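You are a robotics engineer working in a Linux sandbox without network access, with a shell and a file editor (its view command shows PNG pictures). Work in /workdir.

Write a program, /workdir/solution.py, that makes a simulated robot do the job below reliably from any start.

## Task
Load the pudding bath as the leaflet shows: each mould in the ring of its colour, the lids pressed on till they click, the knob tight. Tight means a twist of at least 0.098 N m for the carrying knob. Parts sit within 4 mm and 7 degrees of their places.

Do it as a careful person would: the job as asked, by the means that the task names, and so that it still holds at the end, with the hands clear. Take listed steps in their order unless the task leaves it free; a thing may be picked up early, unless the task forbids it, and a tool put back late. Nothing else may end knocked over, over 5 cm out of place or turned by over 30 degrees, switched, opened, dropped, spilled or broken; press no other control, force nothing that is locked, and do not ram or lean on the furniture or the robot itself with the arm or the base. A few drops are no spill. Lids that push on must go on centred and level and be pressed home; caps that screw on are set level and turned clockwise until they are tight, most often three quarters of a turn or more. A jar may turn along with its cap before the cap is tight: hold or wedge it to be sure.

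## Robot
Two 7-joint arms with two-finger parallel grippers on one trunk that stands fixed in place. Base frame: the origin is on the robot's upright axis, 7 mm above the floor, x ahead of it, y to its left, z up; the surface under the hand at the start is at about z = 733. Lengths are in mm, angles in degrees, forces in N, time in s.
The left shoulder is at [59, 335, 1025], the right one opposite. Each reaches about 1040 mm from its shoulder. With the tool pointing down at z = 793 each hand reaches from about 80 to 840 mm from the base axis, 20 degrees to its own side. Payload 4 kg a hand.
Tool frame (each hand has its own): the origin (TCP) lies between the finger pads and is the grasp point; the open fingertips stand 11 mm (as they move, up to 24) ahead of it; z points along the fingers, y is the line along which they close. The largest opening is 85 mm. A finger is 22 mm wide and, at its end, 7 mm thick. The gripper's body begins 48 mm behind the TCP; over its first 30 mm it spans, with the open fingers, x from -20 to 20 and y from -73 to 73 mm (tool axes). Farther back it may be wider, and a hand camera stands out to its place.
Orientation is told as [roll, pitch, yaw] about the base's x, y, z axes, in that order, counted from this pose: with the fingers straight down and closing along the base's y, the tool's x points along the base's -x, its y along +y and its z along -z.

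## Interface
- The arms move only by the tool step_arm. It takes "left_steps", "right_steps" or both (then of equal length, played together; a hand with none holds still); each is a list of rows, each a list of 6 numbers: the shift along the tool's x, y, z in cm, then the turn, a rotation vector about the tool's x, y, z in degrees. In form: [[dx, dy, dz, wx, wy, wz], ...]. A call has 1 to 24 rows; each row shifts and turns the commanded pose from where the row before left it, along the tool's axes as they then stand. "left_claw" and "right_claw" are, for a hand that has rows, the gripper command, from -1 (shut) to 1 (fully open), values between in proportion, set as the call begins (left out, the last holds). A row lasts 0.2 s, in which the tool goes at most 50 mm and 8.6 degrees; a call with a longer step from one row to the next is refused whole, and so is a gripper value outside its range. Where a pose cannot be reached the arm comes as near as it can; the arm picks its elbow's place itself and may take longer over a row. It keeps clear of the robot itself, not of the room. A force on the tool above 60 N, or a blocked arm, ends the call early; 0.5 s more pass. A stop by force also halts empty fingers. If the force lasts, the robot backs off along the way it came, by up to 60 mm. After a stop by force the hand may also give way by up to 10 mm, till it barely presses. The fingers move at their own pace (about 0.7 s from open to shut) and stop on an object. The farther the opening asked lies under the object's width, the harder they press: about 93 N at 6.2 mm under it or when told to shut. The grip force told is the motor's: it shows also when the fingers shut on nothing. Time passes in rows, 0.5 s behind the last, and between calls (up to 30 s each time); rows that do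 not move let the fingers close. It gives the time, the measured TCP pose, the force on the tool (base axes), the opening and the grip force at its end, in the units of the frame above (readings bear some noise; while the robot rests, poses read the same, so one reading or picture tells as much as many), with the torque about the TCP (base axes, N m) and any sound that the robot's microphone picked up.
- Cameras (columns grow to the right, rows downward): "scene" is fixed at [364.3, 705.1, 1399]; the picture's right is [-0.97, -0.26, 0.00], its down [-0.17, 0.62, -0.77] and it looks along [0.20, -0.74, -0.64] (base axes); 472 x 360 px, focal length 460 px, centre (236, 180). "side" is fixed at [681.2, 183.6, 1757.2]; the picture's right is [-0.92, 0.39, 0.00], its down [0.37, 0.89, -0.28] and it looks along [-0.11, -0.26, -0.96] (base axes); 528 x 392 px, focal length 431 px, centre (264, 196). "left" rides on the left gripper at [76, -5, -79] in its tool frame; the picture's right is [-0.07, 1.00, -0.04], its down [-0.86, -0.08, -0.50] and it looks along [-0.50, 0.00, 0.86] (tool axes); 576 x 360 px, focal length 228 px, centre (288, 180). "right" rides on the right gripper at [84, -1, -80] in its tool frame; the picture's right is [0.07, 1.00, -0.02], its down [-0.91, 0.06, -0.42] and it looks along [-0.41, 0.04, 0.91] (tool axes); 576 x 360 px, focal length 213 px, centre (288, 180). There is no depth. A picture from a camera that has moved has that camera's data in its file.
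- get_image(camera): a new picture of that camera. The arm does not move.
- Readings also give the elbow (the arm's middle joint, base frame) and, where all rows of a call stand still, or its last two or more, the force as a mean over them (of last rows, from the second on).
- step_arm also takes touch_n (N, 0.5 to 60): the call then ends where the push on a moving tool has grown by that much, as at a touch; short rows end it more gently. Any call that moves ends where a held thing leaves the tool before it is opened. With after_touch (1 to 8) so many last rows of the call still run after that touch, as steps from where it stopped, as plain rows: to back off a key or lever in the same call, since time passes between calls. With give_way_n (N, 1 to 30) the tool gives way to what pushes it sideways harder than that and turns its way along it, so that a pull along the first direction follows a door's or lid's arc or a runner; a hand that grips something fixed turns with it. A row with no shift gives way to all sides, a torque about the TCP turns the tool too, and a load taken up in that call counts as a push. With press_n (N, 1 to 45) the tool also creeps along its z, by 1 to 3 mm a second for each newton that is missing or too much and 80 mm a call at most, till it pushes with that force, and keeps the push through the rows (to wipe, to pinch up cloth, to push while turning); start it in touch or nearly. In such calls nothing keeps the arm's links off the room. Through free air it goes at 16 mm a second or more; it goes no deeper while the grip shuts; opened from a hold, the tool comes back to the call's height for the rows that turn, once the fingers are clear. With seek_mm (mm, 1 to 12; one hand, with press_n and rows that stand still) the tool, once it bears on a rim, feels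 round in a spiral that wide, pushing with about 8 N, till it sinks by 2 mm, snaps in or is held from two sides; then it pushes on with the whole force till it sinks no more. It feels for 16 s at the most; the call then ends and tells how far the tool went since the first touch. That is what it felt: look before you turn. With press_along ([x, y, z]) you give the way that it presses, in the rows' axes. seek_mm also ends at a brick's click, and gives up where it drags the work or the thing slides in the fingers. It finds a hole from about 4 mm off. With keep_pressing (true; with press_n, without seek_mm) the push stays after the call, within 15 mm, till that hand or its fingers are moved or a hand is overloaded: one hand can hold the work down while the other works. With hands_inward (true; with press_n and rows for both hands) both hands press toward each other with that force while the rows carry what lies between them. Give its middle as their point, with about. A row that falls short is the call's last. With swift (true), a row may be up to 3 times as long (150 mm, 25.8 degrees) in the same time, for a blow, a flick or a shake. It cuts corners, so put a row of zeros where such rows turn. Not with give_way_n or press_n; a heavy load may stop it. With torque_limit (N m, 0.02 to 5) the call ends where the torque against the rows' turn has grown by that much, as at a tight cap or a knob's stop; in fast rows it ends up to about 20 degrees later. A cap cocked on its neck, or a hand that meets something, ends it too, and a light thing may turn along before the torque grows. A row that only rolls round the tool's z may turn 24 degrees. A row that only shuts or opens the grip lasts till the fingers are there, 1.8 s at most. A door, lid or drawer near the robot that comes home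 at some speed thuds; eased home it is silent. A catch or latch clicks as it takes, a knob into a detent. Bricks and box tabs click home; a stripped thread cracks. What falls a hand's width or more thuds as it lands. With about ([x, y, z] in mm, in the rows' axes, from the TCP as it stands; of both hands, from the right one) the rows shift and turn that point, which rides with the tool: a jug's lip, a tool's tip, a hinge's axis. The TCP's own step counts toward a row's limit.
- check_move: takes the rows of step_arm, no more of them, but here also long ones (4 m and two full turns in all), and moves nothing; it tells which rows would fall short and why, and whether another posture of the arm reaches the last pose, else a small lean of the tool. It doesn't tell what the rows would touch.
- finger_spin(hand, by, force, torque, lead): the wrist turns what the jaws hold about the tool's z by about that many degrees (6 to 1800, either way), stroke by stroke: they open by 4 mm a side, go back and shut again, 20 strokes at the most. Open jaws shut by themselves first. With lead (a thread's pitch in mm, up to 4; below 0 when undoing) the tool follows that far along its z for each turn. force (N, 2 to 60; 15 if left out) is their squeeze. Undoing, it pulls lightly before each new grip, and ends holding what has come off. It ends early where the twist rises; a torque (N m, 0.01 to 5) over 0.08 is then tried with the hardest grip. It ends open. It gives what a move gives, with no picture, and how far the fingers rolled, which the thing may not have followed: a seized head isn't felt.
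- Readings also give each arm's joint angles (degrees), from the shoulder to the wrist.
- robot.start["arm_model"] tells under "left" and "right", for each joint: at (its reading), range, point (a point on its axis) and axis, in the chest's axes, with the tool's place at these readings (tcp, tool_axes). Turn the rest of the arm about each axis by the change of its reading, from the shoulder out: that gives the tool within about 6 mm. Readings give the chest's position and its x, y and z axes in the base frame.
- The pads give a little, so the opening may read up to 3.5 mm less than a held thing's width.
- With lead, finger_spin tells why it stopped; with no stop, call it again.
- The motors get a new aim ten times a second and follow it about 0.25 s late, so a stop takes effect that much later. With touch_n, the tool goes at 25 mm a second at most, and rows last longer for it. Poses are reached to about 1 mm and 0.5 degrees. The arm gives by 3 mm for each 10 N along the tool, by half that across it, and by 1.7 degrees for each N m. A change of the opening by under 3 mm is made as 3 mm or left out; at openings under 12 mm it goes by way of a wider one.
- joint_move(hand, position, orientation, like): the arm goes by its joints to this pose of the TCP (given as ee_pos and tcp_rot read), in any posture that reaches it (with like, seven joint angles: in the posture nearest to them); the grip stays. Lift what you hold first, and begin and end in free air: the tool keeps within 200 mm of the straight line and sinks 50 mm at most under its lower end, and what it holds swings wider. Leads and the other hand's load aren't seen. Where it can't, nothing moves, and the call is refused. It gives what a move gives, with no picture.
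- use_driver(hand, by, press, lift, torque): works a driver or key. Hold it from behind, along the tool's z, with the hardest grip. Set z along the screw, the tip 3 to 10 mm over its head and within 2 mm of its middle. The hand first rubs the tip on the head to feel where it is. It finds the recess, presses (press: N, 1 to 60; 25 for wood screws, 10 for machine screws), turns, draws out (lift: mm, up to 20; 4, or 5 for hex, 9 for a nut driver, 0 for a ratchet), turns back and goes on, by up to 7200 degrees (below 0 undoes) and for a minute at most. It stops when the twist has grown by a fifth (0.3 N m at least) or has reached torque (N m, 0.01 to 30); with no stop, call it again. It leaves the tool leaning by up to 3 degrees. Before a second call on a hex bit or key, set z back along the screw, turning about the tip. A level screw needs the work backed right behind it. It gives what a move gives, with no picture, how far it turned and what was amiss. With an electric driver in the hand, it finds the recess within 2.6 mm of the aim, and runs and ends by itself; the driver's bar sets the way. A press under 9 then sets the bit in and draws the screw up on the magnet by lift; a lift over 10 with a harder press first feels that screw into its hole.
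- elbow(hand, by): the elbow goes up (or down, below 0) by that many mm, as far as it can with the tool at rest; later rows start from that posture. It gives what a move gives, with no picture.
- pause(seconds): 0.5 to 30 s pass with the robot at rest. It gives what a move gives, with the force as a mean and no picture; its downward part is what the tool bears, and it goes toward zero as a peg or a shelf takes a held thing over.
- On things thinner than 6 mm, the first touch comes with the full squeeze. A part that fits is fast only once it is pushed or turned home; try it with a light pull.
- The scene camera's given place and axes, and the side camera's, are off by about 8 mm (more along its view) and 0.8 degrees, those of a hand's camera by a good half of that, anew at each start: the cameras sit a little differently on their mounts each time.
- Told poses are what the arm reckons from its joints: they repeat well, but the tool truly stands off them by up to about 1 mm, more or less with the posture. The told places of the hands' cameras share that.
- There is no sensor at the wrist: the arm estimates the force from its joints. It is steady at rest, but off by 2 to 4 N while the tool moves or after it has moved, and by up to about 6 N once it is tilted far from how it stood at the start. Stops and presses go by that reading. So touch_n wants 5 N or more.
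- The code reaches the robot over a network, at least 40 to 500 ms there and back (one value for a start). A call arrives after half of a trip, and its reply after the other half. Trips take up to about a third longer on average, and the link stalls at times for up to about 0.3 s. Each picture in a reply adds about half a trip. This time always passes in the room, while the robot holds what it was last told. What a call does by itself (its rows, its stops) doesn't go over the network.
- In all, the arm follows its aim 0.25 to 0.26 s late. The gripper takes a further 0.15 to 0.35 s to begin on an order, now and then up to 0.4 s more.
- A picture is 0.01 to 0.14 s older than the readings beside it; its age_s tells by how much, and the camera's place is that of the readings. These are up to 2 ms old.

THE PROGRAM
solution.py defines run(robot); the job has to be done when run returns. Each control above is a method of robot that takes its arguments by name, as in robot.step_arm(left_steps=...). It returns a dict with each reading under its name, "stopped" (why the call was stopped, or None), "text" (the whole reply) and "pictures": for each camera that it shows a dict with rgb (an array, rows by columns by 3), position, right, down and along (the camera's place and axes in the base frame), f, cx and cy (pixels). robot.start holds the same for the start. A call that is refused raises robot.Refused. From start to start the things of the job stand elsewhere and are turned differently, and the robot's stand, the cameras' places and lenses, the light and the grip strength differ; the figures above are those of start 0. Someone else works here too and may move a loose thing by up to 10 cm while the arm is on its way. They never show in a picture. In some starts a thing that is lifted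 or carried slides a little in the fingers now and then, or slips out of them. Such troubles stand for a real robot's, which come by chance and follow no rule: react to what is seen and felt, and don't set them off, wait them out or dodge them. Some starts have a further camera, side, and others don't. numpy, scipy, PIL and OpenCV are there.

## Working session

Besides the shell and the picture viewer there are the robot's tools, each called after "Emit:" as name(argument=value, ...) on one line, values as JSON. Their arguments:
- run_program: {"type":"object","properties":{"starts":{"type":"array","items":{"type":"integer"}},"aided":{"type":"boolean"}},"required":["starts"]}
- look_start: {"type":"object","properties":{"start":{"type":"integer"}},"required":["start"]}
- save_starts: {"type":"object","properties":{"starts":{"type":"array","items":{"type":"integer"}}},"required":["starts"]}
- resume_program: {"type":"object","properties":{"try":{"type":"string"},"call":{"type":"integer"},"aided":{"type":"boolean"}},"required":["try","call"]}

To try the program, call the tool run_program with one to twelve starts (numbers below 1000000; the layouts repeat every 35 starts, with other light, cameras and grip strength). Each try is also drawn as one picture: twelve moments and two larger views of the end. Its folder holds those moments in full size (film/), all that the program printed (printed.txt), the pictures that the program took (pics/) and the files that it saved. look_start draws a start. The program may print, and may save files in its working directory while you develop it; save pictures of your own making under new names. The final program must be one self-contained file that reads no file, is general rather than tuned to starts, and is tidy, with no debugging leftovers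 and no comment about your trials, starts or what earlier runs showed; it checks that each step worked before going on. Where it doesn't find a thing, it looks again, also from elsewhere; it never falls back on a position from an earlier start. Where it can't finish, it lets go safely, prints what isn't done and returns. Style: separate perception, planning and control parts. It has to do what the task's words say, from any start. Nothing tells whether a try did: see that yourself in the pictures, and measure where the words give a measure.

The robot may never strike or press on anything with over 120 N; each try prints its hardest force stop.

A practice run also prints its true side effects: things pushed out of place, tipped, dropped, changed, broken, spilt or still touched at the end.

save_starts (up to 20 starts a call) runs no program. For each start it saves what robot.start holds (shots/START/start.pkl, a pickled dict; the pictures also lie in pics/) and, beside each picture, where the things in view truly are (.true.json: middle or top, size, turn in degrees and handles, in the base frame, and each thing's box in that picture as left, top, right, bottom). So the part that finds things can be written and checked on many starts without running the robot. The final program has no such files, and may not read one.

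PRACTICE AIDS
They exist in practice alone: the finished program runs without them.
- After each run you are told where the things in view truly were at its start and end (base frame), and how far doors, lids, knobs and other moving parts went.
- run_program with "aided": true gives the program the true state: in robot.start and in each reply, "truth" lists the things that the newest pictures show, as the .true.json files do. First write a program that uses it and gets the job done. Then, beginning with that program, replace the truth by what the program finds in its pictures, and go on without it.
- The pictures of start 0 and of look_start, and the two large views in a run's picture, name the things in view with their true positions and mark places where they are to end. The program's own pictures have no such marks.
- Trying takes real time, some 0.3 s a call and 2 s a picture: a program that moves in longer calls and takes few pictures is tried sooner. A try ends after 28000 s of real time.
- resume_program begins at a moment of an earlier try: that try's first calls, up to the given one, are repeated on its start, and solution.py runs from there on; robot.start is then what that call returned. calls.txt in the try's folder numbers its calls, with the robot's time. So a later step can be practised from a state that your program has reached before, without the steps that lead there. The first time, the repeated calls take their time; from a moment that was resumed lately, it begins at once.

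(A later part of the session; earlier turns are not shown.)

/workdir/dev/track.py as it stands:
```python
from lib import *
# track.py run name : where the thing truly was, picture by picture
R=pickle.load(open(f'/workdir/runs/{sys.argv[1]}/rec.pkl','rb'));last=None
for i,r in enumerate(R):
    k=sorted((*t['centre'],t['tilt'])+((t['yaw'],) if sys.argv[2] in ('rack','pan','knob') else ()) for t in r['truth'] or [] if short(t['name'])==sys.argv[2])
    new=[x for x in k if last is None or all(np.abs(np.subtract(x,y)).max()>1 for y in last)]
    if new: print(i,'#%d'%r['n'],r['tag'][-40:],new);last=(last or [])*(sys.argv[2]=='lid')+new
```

Emit:
run_program(starts=[78,109,110,113,114,115,116,117], aided=true)

```text
start 78: the program ran to its end; ended at 1548 s after 841 calls; force stops 0; side effects: none; picture: runs/032_start78/film.png
truly, at the start (base frame, mm): black iron pan middle [661.0, -6.0, 761.0], turned -84.0 degrees; mould rack middle [755.0, 4.0, 788.0], turned -83.0 degrees; red pudding mould middle [535.0, -6.0, 766.0], turned -100.0 degrees; yellow pudding mould middle [417.0, 62.0, 766.0], turned 147.0 degrees; green pudding mould middle [442.0, -151.0, 766.0], turned 42.0 degrees; blue pudding mould middle [631.0, 263.0, 766.0], turned 170.0 degrees; mould lid middle [517.0, 128.0, 755.0], turned -132.0 degrees; mould lid middle [553.0, -99.0, 755.0], turned 10.0 degrees; mould lid middle [656.0, -237.0, 755.0], turned -66.0 degrees; mould lid middle [445.0, -18.0, 755.0], turned 74.0 degrees; carrying knob middle [767.0, 277.0, 755.0], turned 29.0 degrees; lime pick middle [640.0, -382.0, 775.0], turned -78.0 degrees; lime pick middle [693.0, -371.0, 775.0], turned -78.0 degrees; tasting spoon middle [651.0, -434.0, 788.0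], turned -78.0 degrees; lime pick middle [745.0, -360.0, 775.0], turned -78.0 degrees; tasting spoon middle [704.0, -423.0, 788.0], turned -78.0 degrees
truly, at the end (base frame, mm): black iron pan middle [637.0, 33.0, 761.0], turned -84.0 degrees; mould rack middle [638.0, 32.0, 793.0], turned -84.0 degrees; red pudding mould middle [627.0, 140.0, 778.0], turned -88.0 degrees; yellow pudding mould middle [634.0, 79.0, 778.0], turned 143.0 degrees; green pudding mould middle [643.0, -13.0, 778.0], turned 61.0 degrees; blue pudding mould middle [650.0, -78.0, 778.0], turned 145.0 degrees; mould lid middle [627.0, 140.0, 808.0], turned -131.0 degrees; mould lid middle [634.0, 79.0, 808.0], turned 16.0 degrees; mould lid middle [650.0, -78.0, 808.0], turned -53.0 degrees; mould lid middle [643.0, -13.0, 808.0], turned 82.0 degrees; carrying knob middle [638.0, 32.0, 840.0], turned 88.0 degrees; orange pudding pot middle [490.0, -572.0, 766.0], turned -73.0 degrees; pink pudding pot middle [539.0, -624.0, 766.0], turned -94.0 degrees; spoon caddy middle [698.0, -396.0, 752.0], turned -78.0 degrees; lime pick middle [745.0, -360.0, 775.0], turned -78.0 degrees; tasting spoon middle [756.0, -412.0, 788.0], turned -78.0 degrees
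Mishap: the rack does not go into the pan.
The pudding bath is loaded.
calls 841 pics 97 cpu 79

start 109: the program ran to its end; ended at 1250 s after 677 calls; force stops 0; side effects: none; picture: runs/032_start109/film.png
truly, at the start (base frame, mm): black iron pan middle [670.0, -91.0, 768.0], turned -91.0 degrees; mould rack middle [774.0, -56.0, 797.0], turned -90.0 degrees; red pudding mould middle [525.0, -119.0, 773.0], turned 145.0 degrees; yellow pudding mould middle [517.0, -251.0, 773.0], turned 85.0 degrees; green pudding mould middle [526.0, -30.0, 773.0], turned -1.0 degrees; blue pudding mould middle [405.0, -63.0, 773.0], turned 159.0 degrees; mould lid middle [437.0, 107.0, 761.0], turned -33.0 degrees; mould lid middle [784.0, 164.0, 761.0], turned -180.0 degrees; mould lid middle [784.0, -282.0, 761.0], turned -17.0 degrees; mould lid middle [821.0, -378.0, 761.0], turned 46.0 degrees; carrying knob middle [693.0, -350.0, 761.0], turned -6.0 degrees; lime pick middle [609.0, -438.0, 780.0], turned -86.0 degrees; tasting spoon middle [613.0, -488.0, 793.0], turned -86.0 degrees; lime pick middle [663.0, -435.0, 780.0], turned -86.0 degrees; tasting spoon middle [667.0, -485.0, 793.0], turned -86.0 degrees; lime pick middle [717.0, -432.0, 780.0], turned -86.0 degrees
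truly, at the end (base frame, mm): black iron pan middle [670.0, -91.0, 768.0], turned -91.0 degrees; mould rack middle [669.0, -91.0, 803.0], turned -92.0 degrees; red pudding mould middle [672.0, 28.0, 786.0], turned 157.0 degrees; yellow pudding mould middle [671.0, -40.0, 786.0], turned 130.0 degrees; green pudding mould middle [668.0, -141.0, 786.0], turned 6.0 degrees; blue pudding mould middle [667.0, -210.0, 786.0], turned -153.0 degrees; mould lid middle [667.0, -210.0, 818.0], turned -73.0 degrees; mould lid middle [672.0, 28.0, 818.0], turned 142.0 degrees; mould lid middle [671.0, -40.0, 818.0], turned 48.0 degrees; mould lid middle [668.0, -141.0, 818.0], turned 112.0 degrees; carrying knob middle [669.0, -91.0, 854.0], turned 43.0 degrees; lime pick middle [609.0, -438.0, 780.0], turned -86.0 degrees; tasting spoon middle [613.0, -488.0, 793.0], turned -86.0 degrees; lime pick middle [663.0, -435.0, 780.0], turned -86.0 degrees; orange pudding pot middle [567.0, -601.0, 774.0], turned -53.0 degrees; tasting spoon middle [667.0, -485.0, 793.0], turned -86.0 degrees
Mishap: the rack slipped out of the fingers.
Mishap: the yellow mould slipped out of the fingers.
Mishap: the blue mould slipped out of the fingers.
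Mishap: the blue mould slipped out of the fingers.
The pudding bath is loaded.
calls 677 pics 163 cpu 154

start 110: the program ran to its end; ended at 972 s after 467 calls; force stops 0; side effects: none; picture: runs/032_start110/film.png
truly, at the start (base frame, mm): black iron pan middle [683.0, 43.0, 757.0], turned -97.0 degrees; mould rack middle [789.0, 8.0, 784.0], turned -99.0 degrees; red pudding mould middle [448.0, 19.0, 762.0], turned -11.0 degrees; yellow pudding mould middle [584.0, 50.0, 762.0], turned 91.0 degrees; green pudding mould middle [672.0, -184.0, 762.0], turned 72.0 degrees; blue pudding mould middle [564.0, -159.0, 762.0], turned 28.0 degrees; mould lid middle [431.0, 199.0, 750.0], turned 1.0 degrees; mould lid middle [562.0, 207.0, 750.0], turned 75.0 degrees; mould lid middle [471.0, -73.0, 750.0], turned 139.0 degrees; mould lid middle [588.0, -234.0, 750.0], turned -109.0 degrees; carrying knob middle [590.0, -39.0, 751.0], turned -8.0 degrees; lime pick middle [587.0, -339.0, 772.0], turned -96.0 degrees; tasting spoon middle [583.0, -390.0, 785.0], turned -96.0 degrees; lime pick middle [642.0, -344.0, 772.0], turned -96.0 degrees; tasting spoon middle [638.0, -396.0, 785.0], turned -96.0 degrees; lime pick middle [697.0, -350.0, 772.0], turned -96.0 degrees
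truly, at the end (base frame, mm): black iron pan middle [683.0, 43.0, 757.0], turned -97.0 degrees; mould rack middle [682.0, 43.0, 790.0], turned -97.0 degrees; red pudding mould middle [695.0, 154.0, 774.0], turned 2.0 degrees; yellow pudding mould middle [687.0, 90.0, 774.0], turned 68.0 degrees; green pudding mould middle [676.0, -5.0, 774.0], turned 90.0 degrees; blue pudding mould middle [669.0, -68.0, 774.0], turned 39.0 degrees; mould lid middle [669.0, -68.0, 804.0], turned -26.0 degrees; mould lid middle [695.0, 154.0, 804.0], turned 68.0 degrees; mould lid middle [687.0, 90.0, 804.0], turned 137.0 degrees; mould lid middle [676.0, -5.0, 804.0], turned -82.0 degrees; carrying knob middle [682.0, 43.0, 837.0], turned 4.0 degrees; orange pudding pot middle [478.0, -504.0, 765.0], turned -115.0 degrees; lime pick middle [587.0, -339.0, 772.0], turned -96.0 degrees; spoon caddy middle [641.0, -367.0, 748.0], turned -96.0 degrees; pink pudding pot middle [488.0, -666.0, 765.0], turned -111.0 degrees; tasting board middle [637.0, -638.0, 748.0], turned -94.0 degrees
The pudding bath is loaded.
calls 467 pics 76 cpu 50

start 113: the program ran to its end; ended at 1511 s after 811 calls; force stops 0; side effects: none; picture: runs/032_start113/film.png
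truly, at the start (base frame, mm): black iron pan middle [661.0, -6.0, 761.0], turned -84.0 degrees; mould rack middle [755.0, 4.0, 788.0], turned -83.0 degrees; red pudding mould middle [535.0, -6.0, 766.0], turned -100.0 degrees; yellow pudding mould middle [417.0, 62.0, 766.0], turned 147.0 degrees; green pudding mould middle [442.0, -151.0, 766.0], turned 42.0 degrees; blue pudding mould middle [631.0, 263.0, 766.0], turned 170.0 degrees; mould lid middle [517.0, 128.0, 755.0], turned -132.0 degrees; mould lid middle [553.0, -99.0, 755.0], turned 10.0 degrees; mould lid middle [656.0, -237.0, 755.0], turned -66.0 degrees; mould lid middle [445.0, -18.0, 755.0], turned 74.0 degrees; carrying knob middle [767.0, 277.0, 755.0], turned 29.0 degrees; lime pick middle [640.0, -382.0, 775.0], turned -78.0 degrees; lime pick middle [693.0, -371.0, 775.0], turned -78.0 degrees; tasting spoon middle [651.0, -434.0, 788.0], turned -78.0 degrees; lime pick middle [745.0, -360.0, 775.0], turned -78.0 degrees; tasting spoon middle [704.0, -423.0, 788.0], turned -78.0 degrees
truly, at the end (base frame, mm): black iron pan middle [661.0, -6.0, 761.0], turned -84.0 degrees; mould rack middle [661.0, -5.0, 793.0], turned -84.0 degrees; red pudding mould middle [650.0, 103.0, 778.0], turned -91.0 degrees; yellow pudding mould middle [656.0, 40.0, 778.0], turned 151.0 degrees; green pudding mould middle [665.0, -52.0, 778.0], turned 67.0 degrees; blue pudding mould middle [673.0, -115.0, 778.0], turned 143.0 degrees; mould lid middle [650.0, 103.0, 808.0], turned -134.0 degrees; mould lid middle [656.0, 40.0, 808.0], turned 14.0 degrees; mould lid middle [665.0, -52.0, 808.0], turned -31.0 degrees; mould lid middle [673.0, -115.0, 808.0], turned 52.0 degrees; carrying knob middle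 [661.0, -5.0, 840.0], turned 87.0 degrees; orange pudding pot middle [490.0, -572.0, 766.0], turned -73.0 degrees; tasting spoon middle [651.0, -434.0, 788.0], turned -78.0 degrees; pink pudding pot middle [539.0, -624.0, 766.0], turned -94.0 degrees; tasting spoon middle [704.0, -423.0, 788.0], turned -78.0 degrees; spoon caddy middle [698.0, -396.0, 752.0], turned -78.0 degrees
The pudding bath is loaded.
calls 811 pics 76 cpu 56

start 114: the program ran to its end; ended at 975 s after 452 calls; force stops 0; side effects: none; picture: runs/032_start114/film.png
truly, at the start (base frame, mm): black iron pan middle [622.0, -50.0, 751.0], turned -83.0 degrees; mould rack middle [732.0, 10.0, 781.0], turned 92.0 degrees; red pudding mould middle [445.0, -17.0, 756.0], turned 155.0 degrees; yellow pudding mould middle [347.0, -297.0, 756.0], turned 169.0 degrees; green pudding mould middle [447.0, 204.0, 756.0], turned -5.0 degrees; blue pudding mould middle [346.0, -6.0, 756.0], turned 84.0 degrees; mould lid middle [446.0, 98.0, 744.0], turned -144.0 degrees; mould lid middle [587.0, 226.0, 744.0], turned -56.0 degrees; mould lid middle [499.0, -195.0, 744.0], turned 178.0 degrees; mould lid middle [561.0, -315.0, 744.0], turned 176.0 degrees; carrying knob middle [855.0, -357.0, 744.0], turned 85.0 degrees; lime pick middle [558.0, -401.0, 763.0], turned -87.0 degrees; lime pick middle [613.0, -399.0, 763.0], turned -87.0 degrees; tasting spoon middle [561.0, -456.0, 776.0], turned -87.0 degrees; lime pick middle [665.0, -398.0, 763.0], turned -87.0 degrees; tasting spoon middle [615.0, -453.0, 776.0], turned -87.0 degrees
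truly, at the end (base frame, mm): black iron pan middle [622.0, -50.0, 751.0], turned -83.0 degrees; mould rack middle [621.0, -50.0, 787.0], turned -84.0 degrees; red pudding mould middle [607.0, 73.0, 770.0], turned 165.0 degrees; yellow pudding mould middle [616.0, 3.0, 770.0], turned -151.0 degrees; green pudding mould middle [628.0, -101.0, 770.0], turned -4.0 degrees; blue pudding mould middle [636.0, -173.0, 770.0], turned 88.0 degrees; mould lid middle [616.0, 3.0, 803.0], turned -145.0 degrees; mould lid middle [607.0, 73.0, 803.0], turned -66.0 degrees; mould lid middle [628.0, -101.0, 803.0], turned -151.0 degrees; mould lid middle [636.0, -173.0, 803.0], turned -170.0 degrees; carrying knob middle [621.0, -50.0, 840.0], turned -77.0 degrees; lime pick middle [558.0, -401.0, 763.0], turned -87.0 degrees; tasting spoon middle [561.0, -456.0, 776.0], turned -87.0 degrees; lime pick middle [613.0, -399.0, 763.0], turned -87.0 degrees; tasting spoon middle [615.0, -453.0, 776.0], turned -87.0 degrees; spoon caddy middle [614.0, -425.0, 739.0], turned -87.0 degrees
The pudding bath is loaded.
calls 452 pics 76 cpu 55

start 115: the program ran to its end; ended at 858 s after 422 calls; force stops 0; side effects: none; picture: runs/032_start115/film.png
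truly, at the start (base frame, mm): black iron pan middle [647.0, -66.0, 754.0], turned -84.0 degrees; mould rack middle [785.0, -73.0, 783.0], turned -95.0 degrees; red pudding mould middle [553.0, -49.0, 759.0], turned -30.0 degrees; yellow pudding mould middle [434.0, -79.0, 759.0], turned 130.0 degrees; green pudding mould middle [591.0, 181.0, 759.0], turned 9.0 degrees; blue pudding mould middle [756.0, -347.0, 759.0], turned 174.0 degrees; mould lid middle [461.0, 70.0, 747.0], turned 74.0 degrees; mould lid middle [745.0, 142.0, 747.0], turned -17.0 degrees; mould lid middle [543.0, -174.0, 747.0], turned 37.0 degrees; mould lid middle [654.0, -331.0, 747.0], turned -128.0 degrees; carrying knob middle [548.0, -238.0, 748.0], turned -36.0 degrees; lime pick middle [552.0, -421.0, 769.0], turned -95.0 degrees; lime pick middle [609.0, -426.0, 769.0], turned -95.0 degrees; tasting spoon middle [548.0, -474.0, 782.0], turned -95.0 degrees; lime pick middle [665.0, -431.0, 769.0], turned -95.0 degrees; tasting spoon middle [605.0, -479.0, 782.0], turned -95.0 degrees
truly, at the end (base frame, mm): black iron pan middle [646.0, -66.0, 754.0], turned -84.0 degrees; mould rack middle [646.0, -66.0, 789.0], turned -84.0 degrees; red pudding mould middle [633.0, 52.0, 772.0], turned -27.0 degrees; yellow pudding mould middle [642.0, -16.0, 772.0], turned 139.0 degrees; green pudding mould middle [651.0, -116.0, 772.0], turned -30.0 degrees; blue pudding mould middle [658.0, -183.0, 772.0], turned 136.0 degrees; mould lid middle [658.0, -183.0, 804.0], turned 47.0 degrees; mould lid middle [633.0, 52.0, 804.0], turned -25.0 degrees; mould lid middle [642.0, -16.0, 804.0], turned 65.0 degrees; mould lid middle [651.0, -116.0, 804.0], turned -78.0 degrees; carrying knob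 middle [646.0, -66.0, 839.0], turned 161.0 degrees; lime pick middle [552.0, -421.0, 769.0], turned -95.0 degrees; tasting spoon middle [548.0, -474.0, 782.0], turned -95.0 degrees; lime pick middle [609.0, -426.0, 769.0], turned -95.0 degrees; tasting spoon middle [605.0, -479.0, 782.0], turned -95.0 degrees; orange pudding pot middle [454.0, -593.0, 760.0], turned -55.0 degrees
The pudding bath is loaded.
calls 422 pics 76 cpu 57

start 116: the program ran to its end; ended at 1232 s after 536 calls; force stops 0; side effects: none; picture: runs/032_start116/film.png
truly, at the start (base frame, mm): black iron pan middle [670.0, -38.0, 754.0], turned -84.0 degrees; mould rack middle [774.0, -3.0, 782.0], turned -88.0 degrees; red pudding mould middle [482.0, -183.0, 759.0], turned 42.0 degrees; yellow pudding mould middle [408.0, -265.0, 759.0], turned -68.0 degrees; green pudding mould middle [530.0, 207.0, 759.0], turned 105.0 degrees; blue pudding mould middle [435.0, 86.0, 759.0], turned -157.0 degrees; mould lid middle [440.0, -52.0, 747.0], turned -132.0 degrees; mould lid middle [621.0, 223.0, 747.0], turned 61.0 degrees; mould lid middle [556.0, -274.0, 747.0], turned -106.0 degrees; mould lid middle [779.0, -284.0, 747.0], turned -91.0 degrees; carrying knob middle [549.0, 65.0, 747.0], turned 62.0 degrees; lime pick middle [587.0, -418.0, 767.0], turned -55.0 degrees; lime pick middle [632.0, -386.0, 767.0], turned -55.0 degrees; lime pick middle [676.0, -356.0, 767.0], turned -55.0 degrees; tasting spoon middle [618.0, -462.0, 780.0], turned -55.0 degrees; tasting spoon middle [663.0, -431.0, 780.0], turned -55.0 degrees
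truly, at the end (base frame, mm): black iron pan middle [670.0, -38.0, 754.0], turned -84.0 degrees; mould rack middle [669.0, -38.0, 788.0], turned -84.0 degrees; red pudding mould middle [656.0, 79.0, 771.0], turned 69.0 degrees; yellow pudding mould middle [664.0, 12.0, 771.0], turned -29.0 degrees; green pudding mould middle [674.0, -86.0, 771.0], turned 97.0 degrees; blue pudding mould middle [682.0, -153.0, 771.0], turned -162.0 degrees; mould lid middle [664.0, 12.0, 803.0], turned -122.0 degrees; mould lid middle [656.0, 79.0, 803.0], turned 48.0 degrees; mould lid middle [674.0, -86.0, 803.0], turned -63.0 degrees; mould lid middle [682.0, -153.0, 803.0], turned -76.0 degrees; carrying knob middle [669.0, -38.0, 837.0], turned 41.0 degrees; lime pick middle [587.0, -418.0, 767.0], turned -55.0 degrees; tasting spoon middle [618.0, -462.0, 780.0], turned -55.0 degrees; lime pick middle [632.0, -386.0, 767.0], turned -55.0 degrees; tasting spoon middle [663.0, -431.0, 780.0], turned -55.0 degrees; orange pudding pot middle [568.0, -584.0, 760.0], turned -94.0 degrees
The pudding bath is loaded.
calls 536 pics 76 cpu 55

start 117: the program ran to its end; ended at 1103 s after 528 calls; force stops 0; side effects: none; picture: runs/032_start117/film.png
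truly, at the start (base frame, mm): black iron pan middle [686.0, -21.0, 757.0], turned -95.0 degrees; mould rack middle [807.0, -80.0, 784.0], turned -96.0 degrees; red pudding mould middle [481.0, 19.0, 762.0], turned -143.0 degrees; yellow pudding mould middle [754.0, -317.0, 762.0], turned -163.0 degrees; green pudding mould middle [545.0, 86.0, 762.0], turned -112.0 degrees; blue pudding mould middle [786.0, 142.0, 762.0], turned 55.0 degrees; mould lid middle [558.0, 209.0, 750.0], turned 142.0 degrees; mould lid middle [531.0, -164.0, 750.0], turned 23.0 degrees; mould lid middle [423.0, -155.0, 750.0], turned -63.0 degrees; mould lid middle [613.0, -336.0, 750.0], turned 172.0 degrees; carrying knob middle [763.0, 204.0, 751.0], turned -88.0 degrees; lime pick middle [539.0, -449.0, 772.0], turned -78.0 degrees; lime pick middle [598.0, -436.0, 772.0], turned -78.0 degrees; lime pick middle [652.0, -424.0, 772.0], turned -78.0 degrees; tasting spoon middle [552.0, -500.0, 785.0], turned -78.0 degrees; tasting spoon middle [607.0, -488.0, 785.0], turned -78.0 degrees
truly, at the end (base frame, mm): black iron pan middle [686.0, -21.0, 757.0], turned -95.0 degrees; mould rack middle [685.0, -21.0, 790.0], turned -96.0 degrees; red pudding mould middle [694.0, 92.0, 774.0], turned -135.0 degrees; yellow pudding mould middle [690.0, 27.0, 774.0], turned -164.0 degrees; green pudding mould middle [680.0, -69.0, 774.0], turned -110.0 degrees; blue pudding mould middle [675.0, -132.0, 774.0], turned 22.0 degrees; mould lid middle [694.0, 92.0, 804.0], turned 139.0 degrees; mould lid middle [690.0, 27.0, 805.0], turned 41.0 degrees; mould lid middle [680.0, -69.0, 804.0], turned -53.0 degrees; mould lid middle [675.0, -132.0, 804.0], turned 159.0 degrees; carrying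 knob middle [685.0, -21.0, 837.0], turned -4.0 degrees; lime pick middle [539.0, -449.0, 772.0], turned -78.0 degrees; tasting spoon middle [552.0, -500.0, 785.0], turned -78.0 degrees; lime pick middle [598.0, -436.0, 772.0], turned -78.0 degrees; tasting spoon middle [607.0, -488.0, 785.0], turned -78.0 degrees; orange pudding pot middle [461.0, -595.0, 762.0], turned -123.0 degrees
The pudding bath is loaded.
calls 528 pics 76 cpu 54
```

```bash
cd /workdir/dev; python track.py 032_start78 pan; n=$(grep -n "does not go into" ../runs/032_start78/log.txt | head -1 | cut -d: -f1); sed -n "$((n-52)),$((n+6))p" ../runs/032_start78/log.txt | cut -c1-175 | grep -v "^      "
```

```text
0 #5 survey [(661.0, -6.0, 761.0, 0, -84.0)]
32 #77 seat_rack/set_down:rack [(637.0, 33.0, 761.0, 0, -84.0)]
   #57 pic 24 right 
   #58 t103 r x11 [697.8, 2.2, 899.0] h-39.2 t13.8 F [0.1, 0.9, 0.8] Mz 0.13 gap 13.40 0.00  
   #59 pic 25 right 
   #60 t106 r x11 [755.2, -163.1, 959.4] h26.2 t28.2 F [-3.0, 0.4, 1.6] Mz 0.12 gap 13.40 0.10  
   #61 pic 26 right 
   #62 t108 r x7 [725.0, -10.3, 859.0] h26.2 t28.2 F [-0.4, 1.7, 2.5] Mz 0.32 gap 13.40 0.00  
   #63 pic 27 right 
   #64 t111 r x7 [624.2, 106.1, 958.5] h25.9 t28.2 F [-0.6, 2.1, 0.7] Mz 0.02 gap 13.40 0.10  
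   #65 pic 28 right 
   #66 t114 r x11 [718.3, -41.4, 900.3] h90.8 t13.7 F [-0.9, -0.9, 1.0] Mz 0.04 gap 13.40 0.10  
   #67 pic 29 right 
   #68 t117 r x11 [688.5, -36.4, 902.3] h155.7 t0.0 F [-0.8, 0.8, 0.9] Mz 0.27 gap 13.40 0.10  
   #69 pic 30 right 
  = calibrate rack [755.6, 4.2, 742.0] yaw -83.2 lean 0.0 | err [0.6, 0.2, -0.0] tyaw -83 ttilt 0 s 0.9283 [ 0.07  0.32  4.27  0.27  0.2  -0.18]
   #70 t121 r x15 [753.1, 0.6, 869.1] h60.0 t20.2 F [-2.3, -0.1, 0.5] Mz 0.13 gap 36.80 0.10  
   #71 pic 31 right 
  = measure rack [755.7, 4.2, 742.0] yaw -83.2 lean 0.0 | err [0.7, 0.2, -0.0] tyaw -83 ttilt 0
  = approach Transfer(hand='right', tilt=20.0, pick_heading=np.float64(60.0), place_heading=np.float64(59.13930124216421), cost=np.float64(6.8327191021341305)) rack [755.7, 4.
   #72 t123 r x5 [753.9, 1.4, 861.0] h60.3 t20.3 F [-1.1, 0.2, 0.9] Mz 0.14 gap 36.80 0.00 {'touch_n': 6.0} 
   #73 t127 r x16 [753.5, 0.2, 814.4] h60.0 t20.1 F [-0.7, 0.0, 1.5] Mz 0.13 gap 36.80 0.10 {'touch_n': 6.0} 
   #74 t129 r x4 [754.0, 0.4, 808.1] h60.2 t20.2 F [-0.7, -0.5, 0.5] Mz 0.01 gap 36.80 0.10 {'touch_n': 6.0} 
   #75 t130 r x2 [754.0, 0.4, 808.2] h60.2 t20.2 F [-1.3, -0.6, 0.0] Mz 0.01 gap 14.70 87.20  
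>> seat_rack/set_down:rack
   #76 t132 r x8 [658.2, -9.9, 864.5] h59.1 t19.9 F [-1.8, 0.6, -0.4] Mz 0.14 gap 14.70 87.50  
   #77 pic 32 right 
  = measure_held rack [660.2, -6.6, 798.3] yaw -84.3 lean 0.3 | err [1.2, 0.4, 0.3] tyaw -84 ttilt 0 SEEN  -84.2 lean 0.5 | err [1.2, 0.4, 0.8] tyaw -84 ttilt 0
   #78 t134 r x2 [658.4, -10.1, 858.4] h59.1 t20.7 F [-2.2, 2.0, -0.9] Mz 0.11 gap 14.70 88.00  
   #79 t135 r x4 [658.5, -11.0, 854.0] h59.1 t20.7 F [-1.3, 1.2, -1.1] Mz 0.06 gap 14.70 87.50 {'touch_n': 6.0} 
   #80 t137 r x4 [657.7, -11.1, 848.4] h59.1 t20.7 F [-1.1, 1.1, -1.0] Mz 0.15 gap 14.70 88.00 {'touch_n': 6.0} 
   #81 t138 r x18 [657.9, -10.8, 843.6] h59.2 t21.1 F [-0.9, 0.7, -1.3] Mz 0.20 gap 14.70 88.10 {'touch_n': 6.0} ['stopped in row 5 (right hand): the force on the tool changed
   #82 t140 r x16 [657.5, -10.8, 843.6] h59.1 t20.9 F [-0.7, 0.9, -1.6] Mz 0.18 gap 14.70 87.60 {'touch_n': 6.0} ['stopped in row 4 (right hand): the force on the tool changed
  = set_down 30.4
>> seat_rack/set_down:rack
   #83 t141 r x3 [658.3, -10.7, 863.8] h59.6 t20.0 F [-1.1, -0.2, -3.1] Mz 0.29 gap 14.70 87.60  
   #84 pic 33 right 
  = measure_held rack [660.4, -7.3, 798.1] yaw -83.8 lean 0.4 | err [0.4, 0.7, 0.1] tyaw -84 ttilt 0 SEEN  -83.7 lean 0.1 | err [0.7, 0.7, 0.2] tyaw -84 ttilt 0
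   #85 t142 r x2 [658.5, -10.0, 858.3] h59.2 t20.0 F [-1.1, -1.3, -2.2] Mz 0.40 gap 14.70 87.40  
   #86 t144 r x4 [658.4, -10.4, 853.7] h59.0 t20.3 F [-0.8, -0.6, -0.9] Mz 0.25 gap 14.70 88.00 {'touch_n': 6.0} 
   #87 t145 r x4 [657.5, -9.9, 848.3] h59.1 t20.0 F [-1.7, 0.0, -2.2] Mz 0.31 gap 14.70 87.10 {'touch_n': 6.0} 
   #88 t147 r x18 [658.3, -9.5, 843.6] h59.1 t20.4 F [-2.4, 1.0, -1.2] Mz 0.06 gap 14.70 87.70 {'touch_n': 6.0} ['stopped in row 5 (right hand): the force on the tool changed 
   #89 t148 r x16 [658.7, -9.4, 843.6] h59.2 t20.4 F [-2.5, 0.5, -0.9] Mz 0.17 gap 14.70 87.30 {'touch_n': 6.0} ['stopped in row 3 (right hand): the force on the tool changed 
  = set_down 30.5
>> seat_rack/set_down:rack
   #90 t149 r x3 [657.5, -10.5, 863.8] h58.9 t19.7 F [-2.0, 0.3, -0.5] Mz 0.00 gap 14.70 87.40  
   #91 pic 34 right 
  = measure_held rack [659.8, -7.5, 798.2] yaw -84.4 lean 0.4 | err [0.8, 0.5, 1.2] tyaw -84 ttilt 0 SEEN  -84.3 lean 0.2 | err [1.2, 0.4, 1.0] tyaw -84 ttilt 0
   #92 t150 r x2 [658.4, -9.2, 858.3] h58.9 t19.7 F [-0.9, -0.1, -2.2] Mz 0.12 gap 14.70 87.70  
   #93 t152 r x4 [658.0, -10.2, 854.0] h58.9 t19.7 F [-1.8, -0.3, -1.5] Mz 0.11 gap 14.70 87.50 {'touch_n': 6.0} 
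   #94 t153 r x4 [658.1, -9.8, 848.9] h59.4 t19.7 F [-1.2, -1.2, -0.6] Mz 0.30 gap 14.70 87.90 {'touch_n': 6.0} 
   #95 t155 r x18 [658.7, -10.0, 843.2] h59.2 t19.8 F [-2.7, -0.6, 0.1] Mz 0.10 gap 14.70 88.00 {'touch_n': 6.0} ['stopped in row 6 (right hand): the force on the tool changed
   #96 t156 r x16 [658.4, -9.5, 843.2] h59.1 t19.8 F [-2.0, -1.5, -0.7] Mz 0.13 gap 14.70 87.10 {'touch_n': 6.0} ['stopped in row 3 (right hand): the force on the tool changed
  = set_down 29.9
!! TROUBLE seat_rack the rack does not go into the pan
   #97 t158 r x8 [753.7, -0.3, 838.4] h60.3 t20.0 F [-0.2, -0.8, -2.6] Mz 0.14 gap 14.70 88.00  
   #98 t160 r x7 [754.3, 0.9, 822.8] h60.2 t20.2 F [-0.9, 0.2, -1.4] Mz 0.32 gap 14.70 87.60 {'touch_n': 6.0} 
   #99 t163 r x14 [753.6, 0.7, 808.2] h60.2 t20.0 F [-1.3, 1.9, -0.6] Mz 0.12 gap 14.70 87.50 {'touch_n': 6.0} ['stopped in row 8 (right hand): the force on the tool changed b
   #100 t164 r x10 [753.7, 0.7, 808.3] h60.2 t20.1 F [-0.6, 1.9, -0.1] Mz 0.11 gap 14.70 88.30 {'touch_n': 6.0} ['stopped in row 4 (right hand): the force on the tool changed 
   #101 t166 r x2 [753.7, 0.7, 808.4] h60.2 t20.1 F [-0.6, 1.8, 1.6] Mz 0.16 gap 25.00 0.10  
   #102 t167 r x6 [753.9, 1.0, 870.9] h60.2 t20.1 F [-1.9, 0.6, -0.3] Mz 0.20 gap 25.00 0.00  
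```

```bash
cd /workdir/dev; wc -l p*.py; cat p5_job.py
```

```text
  217 p1_common.py
  692 p2_perception.py
  333 p3_planning.py
  306 p4_control.py
  343 p5_job.py
 1891 total
# ======================================================================================
# Job
# ======================================================================================

TRIES = 8
TIGHT = 0.19  # N m; the twist that has to be felt: well over what is asked, since the arm only estimates it
TURNING_TWIST = 0.23  # N m; the twist at which a turn is ended, too little to turn the pan
HARDEST_PRESS = 48.0
SQUARE = 2.0  # how far a ring may be off its place in the pan


class Job:
    """The leaflet's steps. Each one raises Trouble unless it has seen, felt or heard that it worked."""

    def __init__(self, robot):
        self.link, self.scene = Link(robot), Scene()
        self.hands = {name: Hand(self.link, name, self.scene) for name in SIDE}
        self.hands["left"].other, self.hands["right"].other = self.hands["right"], self.hands["left"]
        self.surveys = 0
        self.finished = set()  # the lids that have clicked, the knob once tight, the rack once square

    # ---- Looking

    def ready(self, name):
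        """That hand, with its camera calibrated and the scene's heights as it sees them."""
        hand, scene = self.hands[name], self.scene
        if hand.twisted:
            hand.park()
        if not hand.eye.calibrated:
            views = [hand.look(pose) for pose in calibration_viewpoints(name, scene.rack, hand.pose.heading)]
            rack = calibrate(hand.eye, scene.rack, views, scene.things(), sized=hand.other.eye.calibrated)
            scene.level(hand.eye.table)
            scene.move(scene.rack, rack)
            scene.rack.scale = rack.scale
        scene.level(hand.eye.table)
        return hand

    def nearer_hand(self, thing):
        return self.ready(min(SIDE, key=lambda name: apart(shoulder(name), thing.foot)))

    def measure(self, thing, view):
        """Notes where the view shows the thing. Returns how far that is from where it was expected."""
        things = self.scene.things()
        seen = measure(thing, view, things)
        if seen is None:
            if not any(other.on is thing for other in things):
                self.scene.lose(thing)
            raise Trouble(f"the {thing.name} is not where it should be")
        off = apart(seen.foot, thing.foot)
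        self.scene.move(thing, seen)
        return off

    def look_at_bath(self):
        """Measures the pan, and the rack if that is in it."""
        pan, rack = self.scene.pan, self.scene.rack
        hand = self.nearer_hand(rack)
        view = hand.look(overview(hand.hand, pan))
        self.measure(pan, view)
        if rack.on is pan:
            self.measure(rack, view)

    def find_bath(self, views):
        """Finds the empty rack and the pan. A rack that has been in the hand may lie askew, and hide the pan."""
        scene, rack = self.scene, find_rack(views, self.scene.table)
        true_views = [view for view in views if view.eye.calibrated]
        if true_views:
            guesses = [replace(guess, scale=scene.scale) for guess in (rack, scene.rack) if guess]
            rack = next(filter(None, (fit_rack(guess, true_views, scene.table) for guess in guesses)), None)
        if rack is None:
            raise Trouble("the rack is not to be seen")
        scene.rack = rack
        if not true_views:
            self.nearer_hand(rack)
        if not scene.rack_on_rim:
            scene.pan = find_pan(views, scene.table, scene.scale) or scene.pan
        if scene.pan is None:
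            raise Trouble("the pan is not to be seen")

    def inspect(self, part, point):
        """Looks for a missing part about that point, from several sides. Returns whether it is there."""
        scene = self.scene
        for _ in range(2):
            hand = self.ready(min(SIDE, key=lambda name: abs(apart(shoulder(name), point) - 580)))
            views = [hand.look(pose) for pose in inspection_viewpoints(hand.hand, np.append(point[:2], scene.table + 30))]
            found = find_fallen(part.moved(point - part.middle), views, scene.table, scene.things(), Grid.about(point, 130.0), 0.62)
            if not found:
                break
            if apart(found[0].middle, point) < 45:
                scene.regain(part, found[0])
                return True
            point = found[0].middle
        return False

    def survey(self):
        """Looks over the whole bench with both hands and finds what is on it."""
        scene = self.scene
        views = [hand.look(pose) for name, hand in self.hands.items()
                 for pose in survey_viewpoints(name, scene.table, self.surveys)]
        self.surveys += 1
        if not (scene.rack and scene.rack.on):
            self.find_bath(views)
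        if not scene.rack_on_rim:
            self.look_at_bath()
        scene.take_stock(views)
        for part in list(scene.missing):
            guesses = find_fallen(part, views, scene.table, scene.things(), Grid(cell=3.0), 0.5)
            points = [guess.middle for guess in guesses if scene.clutter.distance_of(guess.middle) > 0]
            any(self.inspect(part, point) for point in [*points[:3], part.middle])
        if not scene.missing:
            scene.clutter = Clutter(views, scene.table, scene.things())

    # ---- Handling

    def approach(self, part, goals):
        """Brings the best hand over the part, following the part if it has been moved.

        Returns the plan for the first of the goals that can be reached, and that goal.
        """
        scene = self.scene
        for _ in range(TRIES):
            plan, goal = first_transfer(scene, part, goals)
            hand = self.ready(plan.hand)
            hand.hover(part, plan.pick_heading, plan.tilt)
            view, expected = hand.look(), part.foot
            if part.on or part is scene.rack:
                shifts = {part: self.measure(part, view)}
            else:
                shifts = scene.refresh(view, expected)
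            if part not in shifts:
                shifts = scene.refresh(hand.look(viewpoint(plan.hand, expected, plan.pick_heading, 20.0, 280.0, 0.0)), expected)
                if part not in shifts:
                    scene.lose(part)
                    break
                if shifts[part] < 8:
                    hand.hover(part, plan.pick_heading, plan.tilt)
            if shifts[part] < 8 and max(shifts.values()) < 20:
                return plan, goal
        raise Trouble(f"the {part.name} is not where it was")

    def pick(self, part, goals):
        """Takes the part for the first of the goals that can be reached. Returns the hand, its plan and that goal."""
        plan, goal = self.approach(part, goals)
        hand = self.hands[plan.hand]
        hand.take(part, grasp_pose(part, plan.pick_heading, plan.tilt), width_of(part))
        return hand, plan, goal

    def fetch(self, name, base):
        """Takes such a part with a hand that can set it on the base, by way of the table's middle if need be."""
        scene = self.scene
        if not scene.loose(name):
            raise Trouble(f"no {name} is to be seen")
        part = min(scene.loose(name), key=lambda part: apart(part.foot, base.foot))
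        for _ in range(2):
            hand, plan, goal = self.pick(part, [seated(part, base), *free_spots(scene, part)])
            if goal.on:
                return hand, plan
            hand.set_down(goal, plan.place_heading)
            hand.leave(goal)
        raise Trouble(f"no hand can bring the {part.name} to its place")

    def bring(self, name, base, slack):
        """Fetches such a part and sets it on the base, where it may stop `slack` short of its seat."""
        scene = self.scene
        hand, plan = self.fetch(name, base)
        part = hand.load

        def look_at_seat():
            seat = np.append(seated(part, base).foot[:2], scene.rack.at(MOULD_TOP * UP)[2])
            return hand.look_down_on(seat, plan.place_heading, plan.tilt)

        for _ in range(3):
            self.measure(base, look_at_seat())
            if hand.set_down(seated(part, base), plan.place_heading) < slack:
                break
        else:
            raise Trouble(f"the {part.name} does not go onto the {base.name}")
        hand.leave(seated(part, base))
        if not any(sits(part, look(), scene.things()) for look in (hand.look, look_at_seat)):
            scene.lose(part)
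            raise Trouble(f"the {part.name} does not sit on the {base.name}")
        return part

    def stand_up(self, part):
        """Brings a part that is astray to stand on the table; one that lies upside down takes more than one turn."""
        for _ in range(3):
            plan = plan_righting(self.scene, part)
            hand = self.ready(plan.hand)
            hand.go(plan.pick.shifted(55 * UP), plan.width + 16)
            hand.take(part, plan.pick, plan.width)
            hand.lay_down(plan.place)
            if not self.inspect(part, part.middle):
                break
            if not part.astray:
                return
        raise Trouble(f"the {part.name} did not come to stand")

    def nudge(self, lid, shift):
        """Takes a closed mould by its lid and draws it, with its end of the rack, along that shift."""
        place = lid.moved(shift)
        name, pose = plan_reach(self.scene, lid, lambda *angles: grasp_pose(lid, *angles), width_of(lid) + HOLDS["lid"].margin)
        hand = self.ready(name)
        hand.hover(lid, pose.heading, pose.tilt)
        hand.take(lid, pose, width_of(lid))
        for _ in range(2):
            hand.follow([hand.pose.shifted((place.foot - lid.foot) * [1, 1, 0])])
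        hand.leave(place.moved(-shift))

    # ---- Steps

    def seat_rack(self):
        """Sets the rack into the pan, with the red ring on the left if a hand can turn it so."""
        scene, rack, pan = self.scene, self.scene.rack, self.scene.pan
        for _ in range(2):
            goals = [replace(seated(rack, pan), axes=turned((pan.yaw % 180 - turn) * UP)) for turn in (180, 0)]
            if rack.on and (rack.yaw < 0 or not plan_transfer(scene, rack, goals[0])):
                break
            hand, plan, goal = self.pick(rack, goals)
            if not any(hand.set_down(goal, plan.place_heading) < 8 for _ in range(3)):
                raise Trouble("the rack does not go into the pan")
            hand.leave(goal)
        for name in SIDE:
            self.ready(name)
        self.look_at_bath()

    def seat_mould(self, colour):
        self.bring(f"{colour} mould", self.scene.rack, 5.0)

    def close_mould(self, mould):
        """Lays a lid on the mould, where it centres itself, and presses it till it clicks."""
        scene, clicks = self.scene, self.link.clicks()

        def clicked():
            return self.link.clicks() > clicks

        lid = scene.borne(mould, "lid") or self.bring("lid", mould, 9.0)
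        name, pose = plan_reach(scene, lid, lambda *angles: poke_pose(lid.at(LID_TOP * UP), *angles), 0.0)
        hand = self.ready(name)
        for _ in range(2):
            hand.go(pose.shifted(14 * UP), 0.0)
            hand.descend(pose.tcp, (8, 4.5))
            hand.press(HARDEST_PRESS, pose.tcp[2] - 8, clicked)
            hand.follow([pose.shifted(20 * UP)], pace=0.4)
            if clicked():
                self.finished.add(lid)
                return
        scene.lose(lid)
        raise Trouble(f"the lid of the {mould.name} did not click")

    def set_knob(self):
        """The slack is wide, since a knob that the thread has caught would lift the rack if it were tried again."""
        self.bring("knob", self.scene.rack, 9.0)

    def tighten_knob(self):
        """Runs the knob down stroke by stroke in a light grip, until it is felt to be tight three times in a firm one."""
        scene = self.scene
        knob = scene.borne(scene.rack, "knob")
        name, tilt, first, last = plan_strokes(knob)
        hand, width = self.ready(name), width_of(knob)
        seat, middle, sink = scene.rack.at(POST_TOP * UP)[2], (first + last) / 2, THREAD_PITCH / 360
        hand.hover(knob, middle, tilt)
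        self.measure(knob, hand.look())
        hand.close_on(knob, grasp_pose(knob, middle, tilt), width)
        knob.foot = np.append(scene.pan.foot[:2], knob.foot[2])
        tight, thread_left = False, knob.foot[2] - seat
        while not tight and thread_left > -THREAD_LENGTH:
            hand.wind_back(knob, first)
            hand.set_gap(width - 3)
            pace, limit = (0.7, 2 * TURNING_TWIST) if thread_left > 2.5 * THREAD_PITCH else (0.15, TURNING_TWIST)
            stopped = hand.swing(knob, last, sink * (first - last), pace=pace, torque_limit=limit)
            thread_left -= sink * max(first - hand.pose.heading, 20.0)
            knob.foot[2] = seat + max(thread_left, 0.0)
            if stopped or thread_left < 0:
                hand.wind_back(knob, middle + 15)
                tight = all(hand.wring(TURNING_TWIST, 12) > TIGHT for _ in range(3))
        hand.let_go(knob)
        seen, _ = fit(knob, [hand.look()], ANY_WAY[[2]], reaches=(6.0, 3.0, 1.5))
        if not tight or seen.foot[2] > seat + 4:
            raise Trouble("the knob has not come down tight")
        self.finished.add(knob)

    def square_rack(self):
        """Checks the loaded bath, and draws the rack back to the pan's middle where the knob has turned it."""
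        scene, rack, pan = self.scene, self.scene.rack, self.scene.pan
        for _ in range(6):
            self.look_at_bath()
            ideal = seated(rack, pan).moved(0.0, 180 * np.round(wrap(rack.yaw - pan.yaw) / 180) * UP)
            shifts = {colour: (ideal.at([x, 0, 0]) - rack.at([x, 0, 0])) * [1, 1, 0] for colour, x in RING_AT.items()}
            colour = max(shifts, key=lambda colour: np.linalg.norm(shifts[colour]))
            if np.linalg.norm(shifts[colour]) < SQUARE:
                self.finished.add(rack)
                return
            self.nudge(scene.borne(scene.borne(rack, f"{colour} mould"), "lid"), shifts[colour])
        raise Trouble("the rack is not square in the pan")

    # ---- The whole

    def steps_left(self):
        """The steps that are not done, in the leaflet's order, each as (words, action)."""
        scene, rack = self.scene, self.scene.rack
        moulds, knob = {colour: scene.borne(rack, f"{colour} mould") for colour in RING_AT}, scene.borne(rack, "knob")
        steps = [("rack into the pan", self.seat_rack, rack and rack.on),
                 *((f"{colour} mould into its ring", partial(self.seat_mould, colour), mould) for colour, mould in moulds.items()),
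                 *((f"lid onto the {colour} mould", partial(self.close_mould, mould), scene.borne(mould, "lid") in self.finished)
                   for colour, mould in moulds.items()),
                 ("knob onto the post", self.set_knob, knob),
                 ("knob tight", self.tighten_knob, knob in self.finished),
                 ("rack square in the pan", self.square_rack, rack in self.finished)]
        return [(words, action) for words, action, done in steps if not done]

    def get_bearings(self):
        """Frees the hands, looks round anew and stands up what has fallen."""
        for hand in self.hands.values():
            hand.free()
        self.survey()
        for part in sorted(self.scene.loose(), key=lambda part: -part.top):
            if part.astray:
                self.stand_up(part)

    def withdraw(self):
        for action, hand in itertools.product((Hand.free, Hand.park), self.hands.values()):
            try:
                action(hand)
            except Trouble as trouble:
                print(f"Mishap: {trouble}.")

    def run(self):
        mishaps, in_doubt = Counter(), True
        while (steps := self.steps_left()) and mishaps[steps[0][0]] < TRIES:
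            words, action = steps[0]
            try:
                (self.get_bearings if in_doubt else action)()
                in_doubt = False
            except Trouble as trouble:
                print(f"Mishap: {trouble}.")
                mishaps[words] += 1
                in_doubt = True
        self.withdraw()
        steps = self.steps_left()
        print("Not done: " + "; ".join(words for words, _ in steps) + "." if steps else "The pudding bath is loaded.")


def run(robot):
    Job(robot).run()
```

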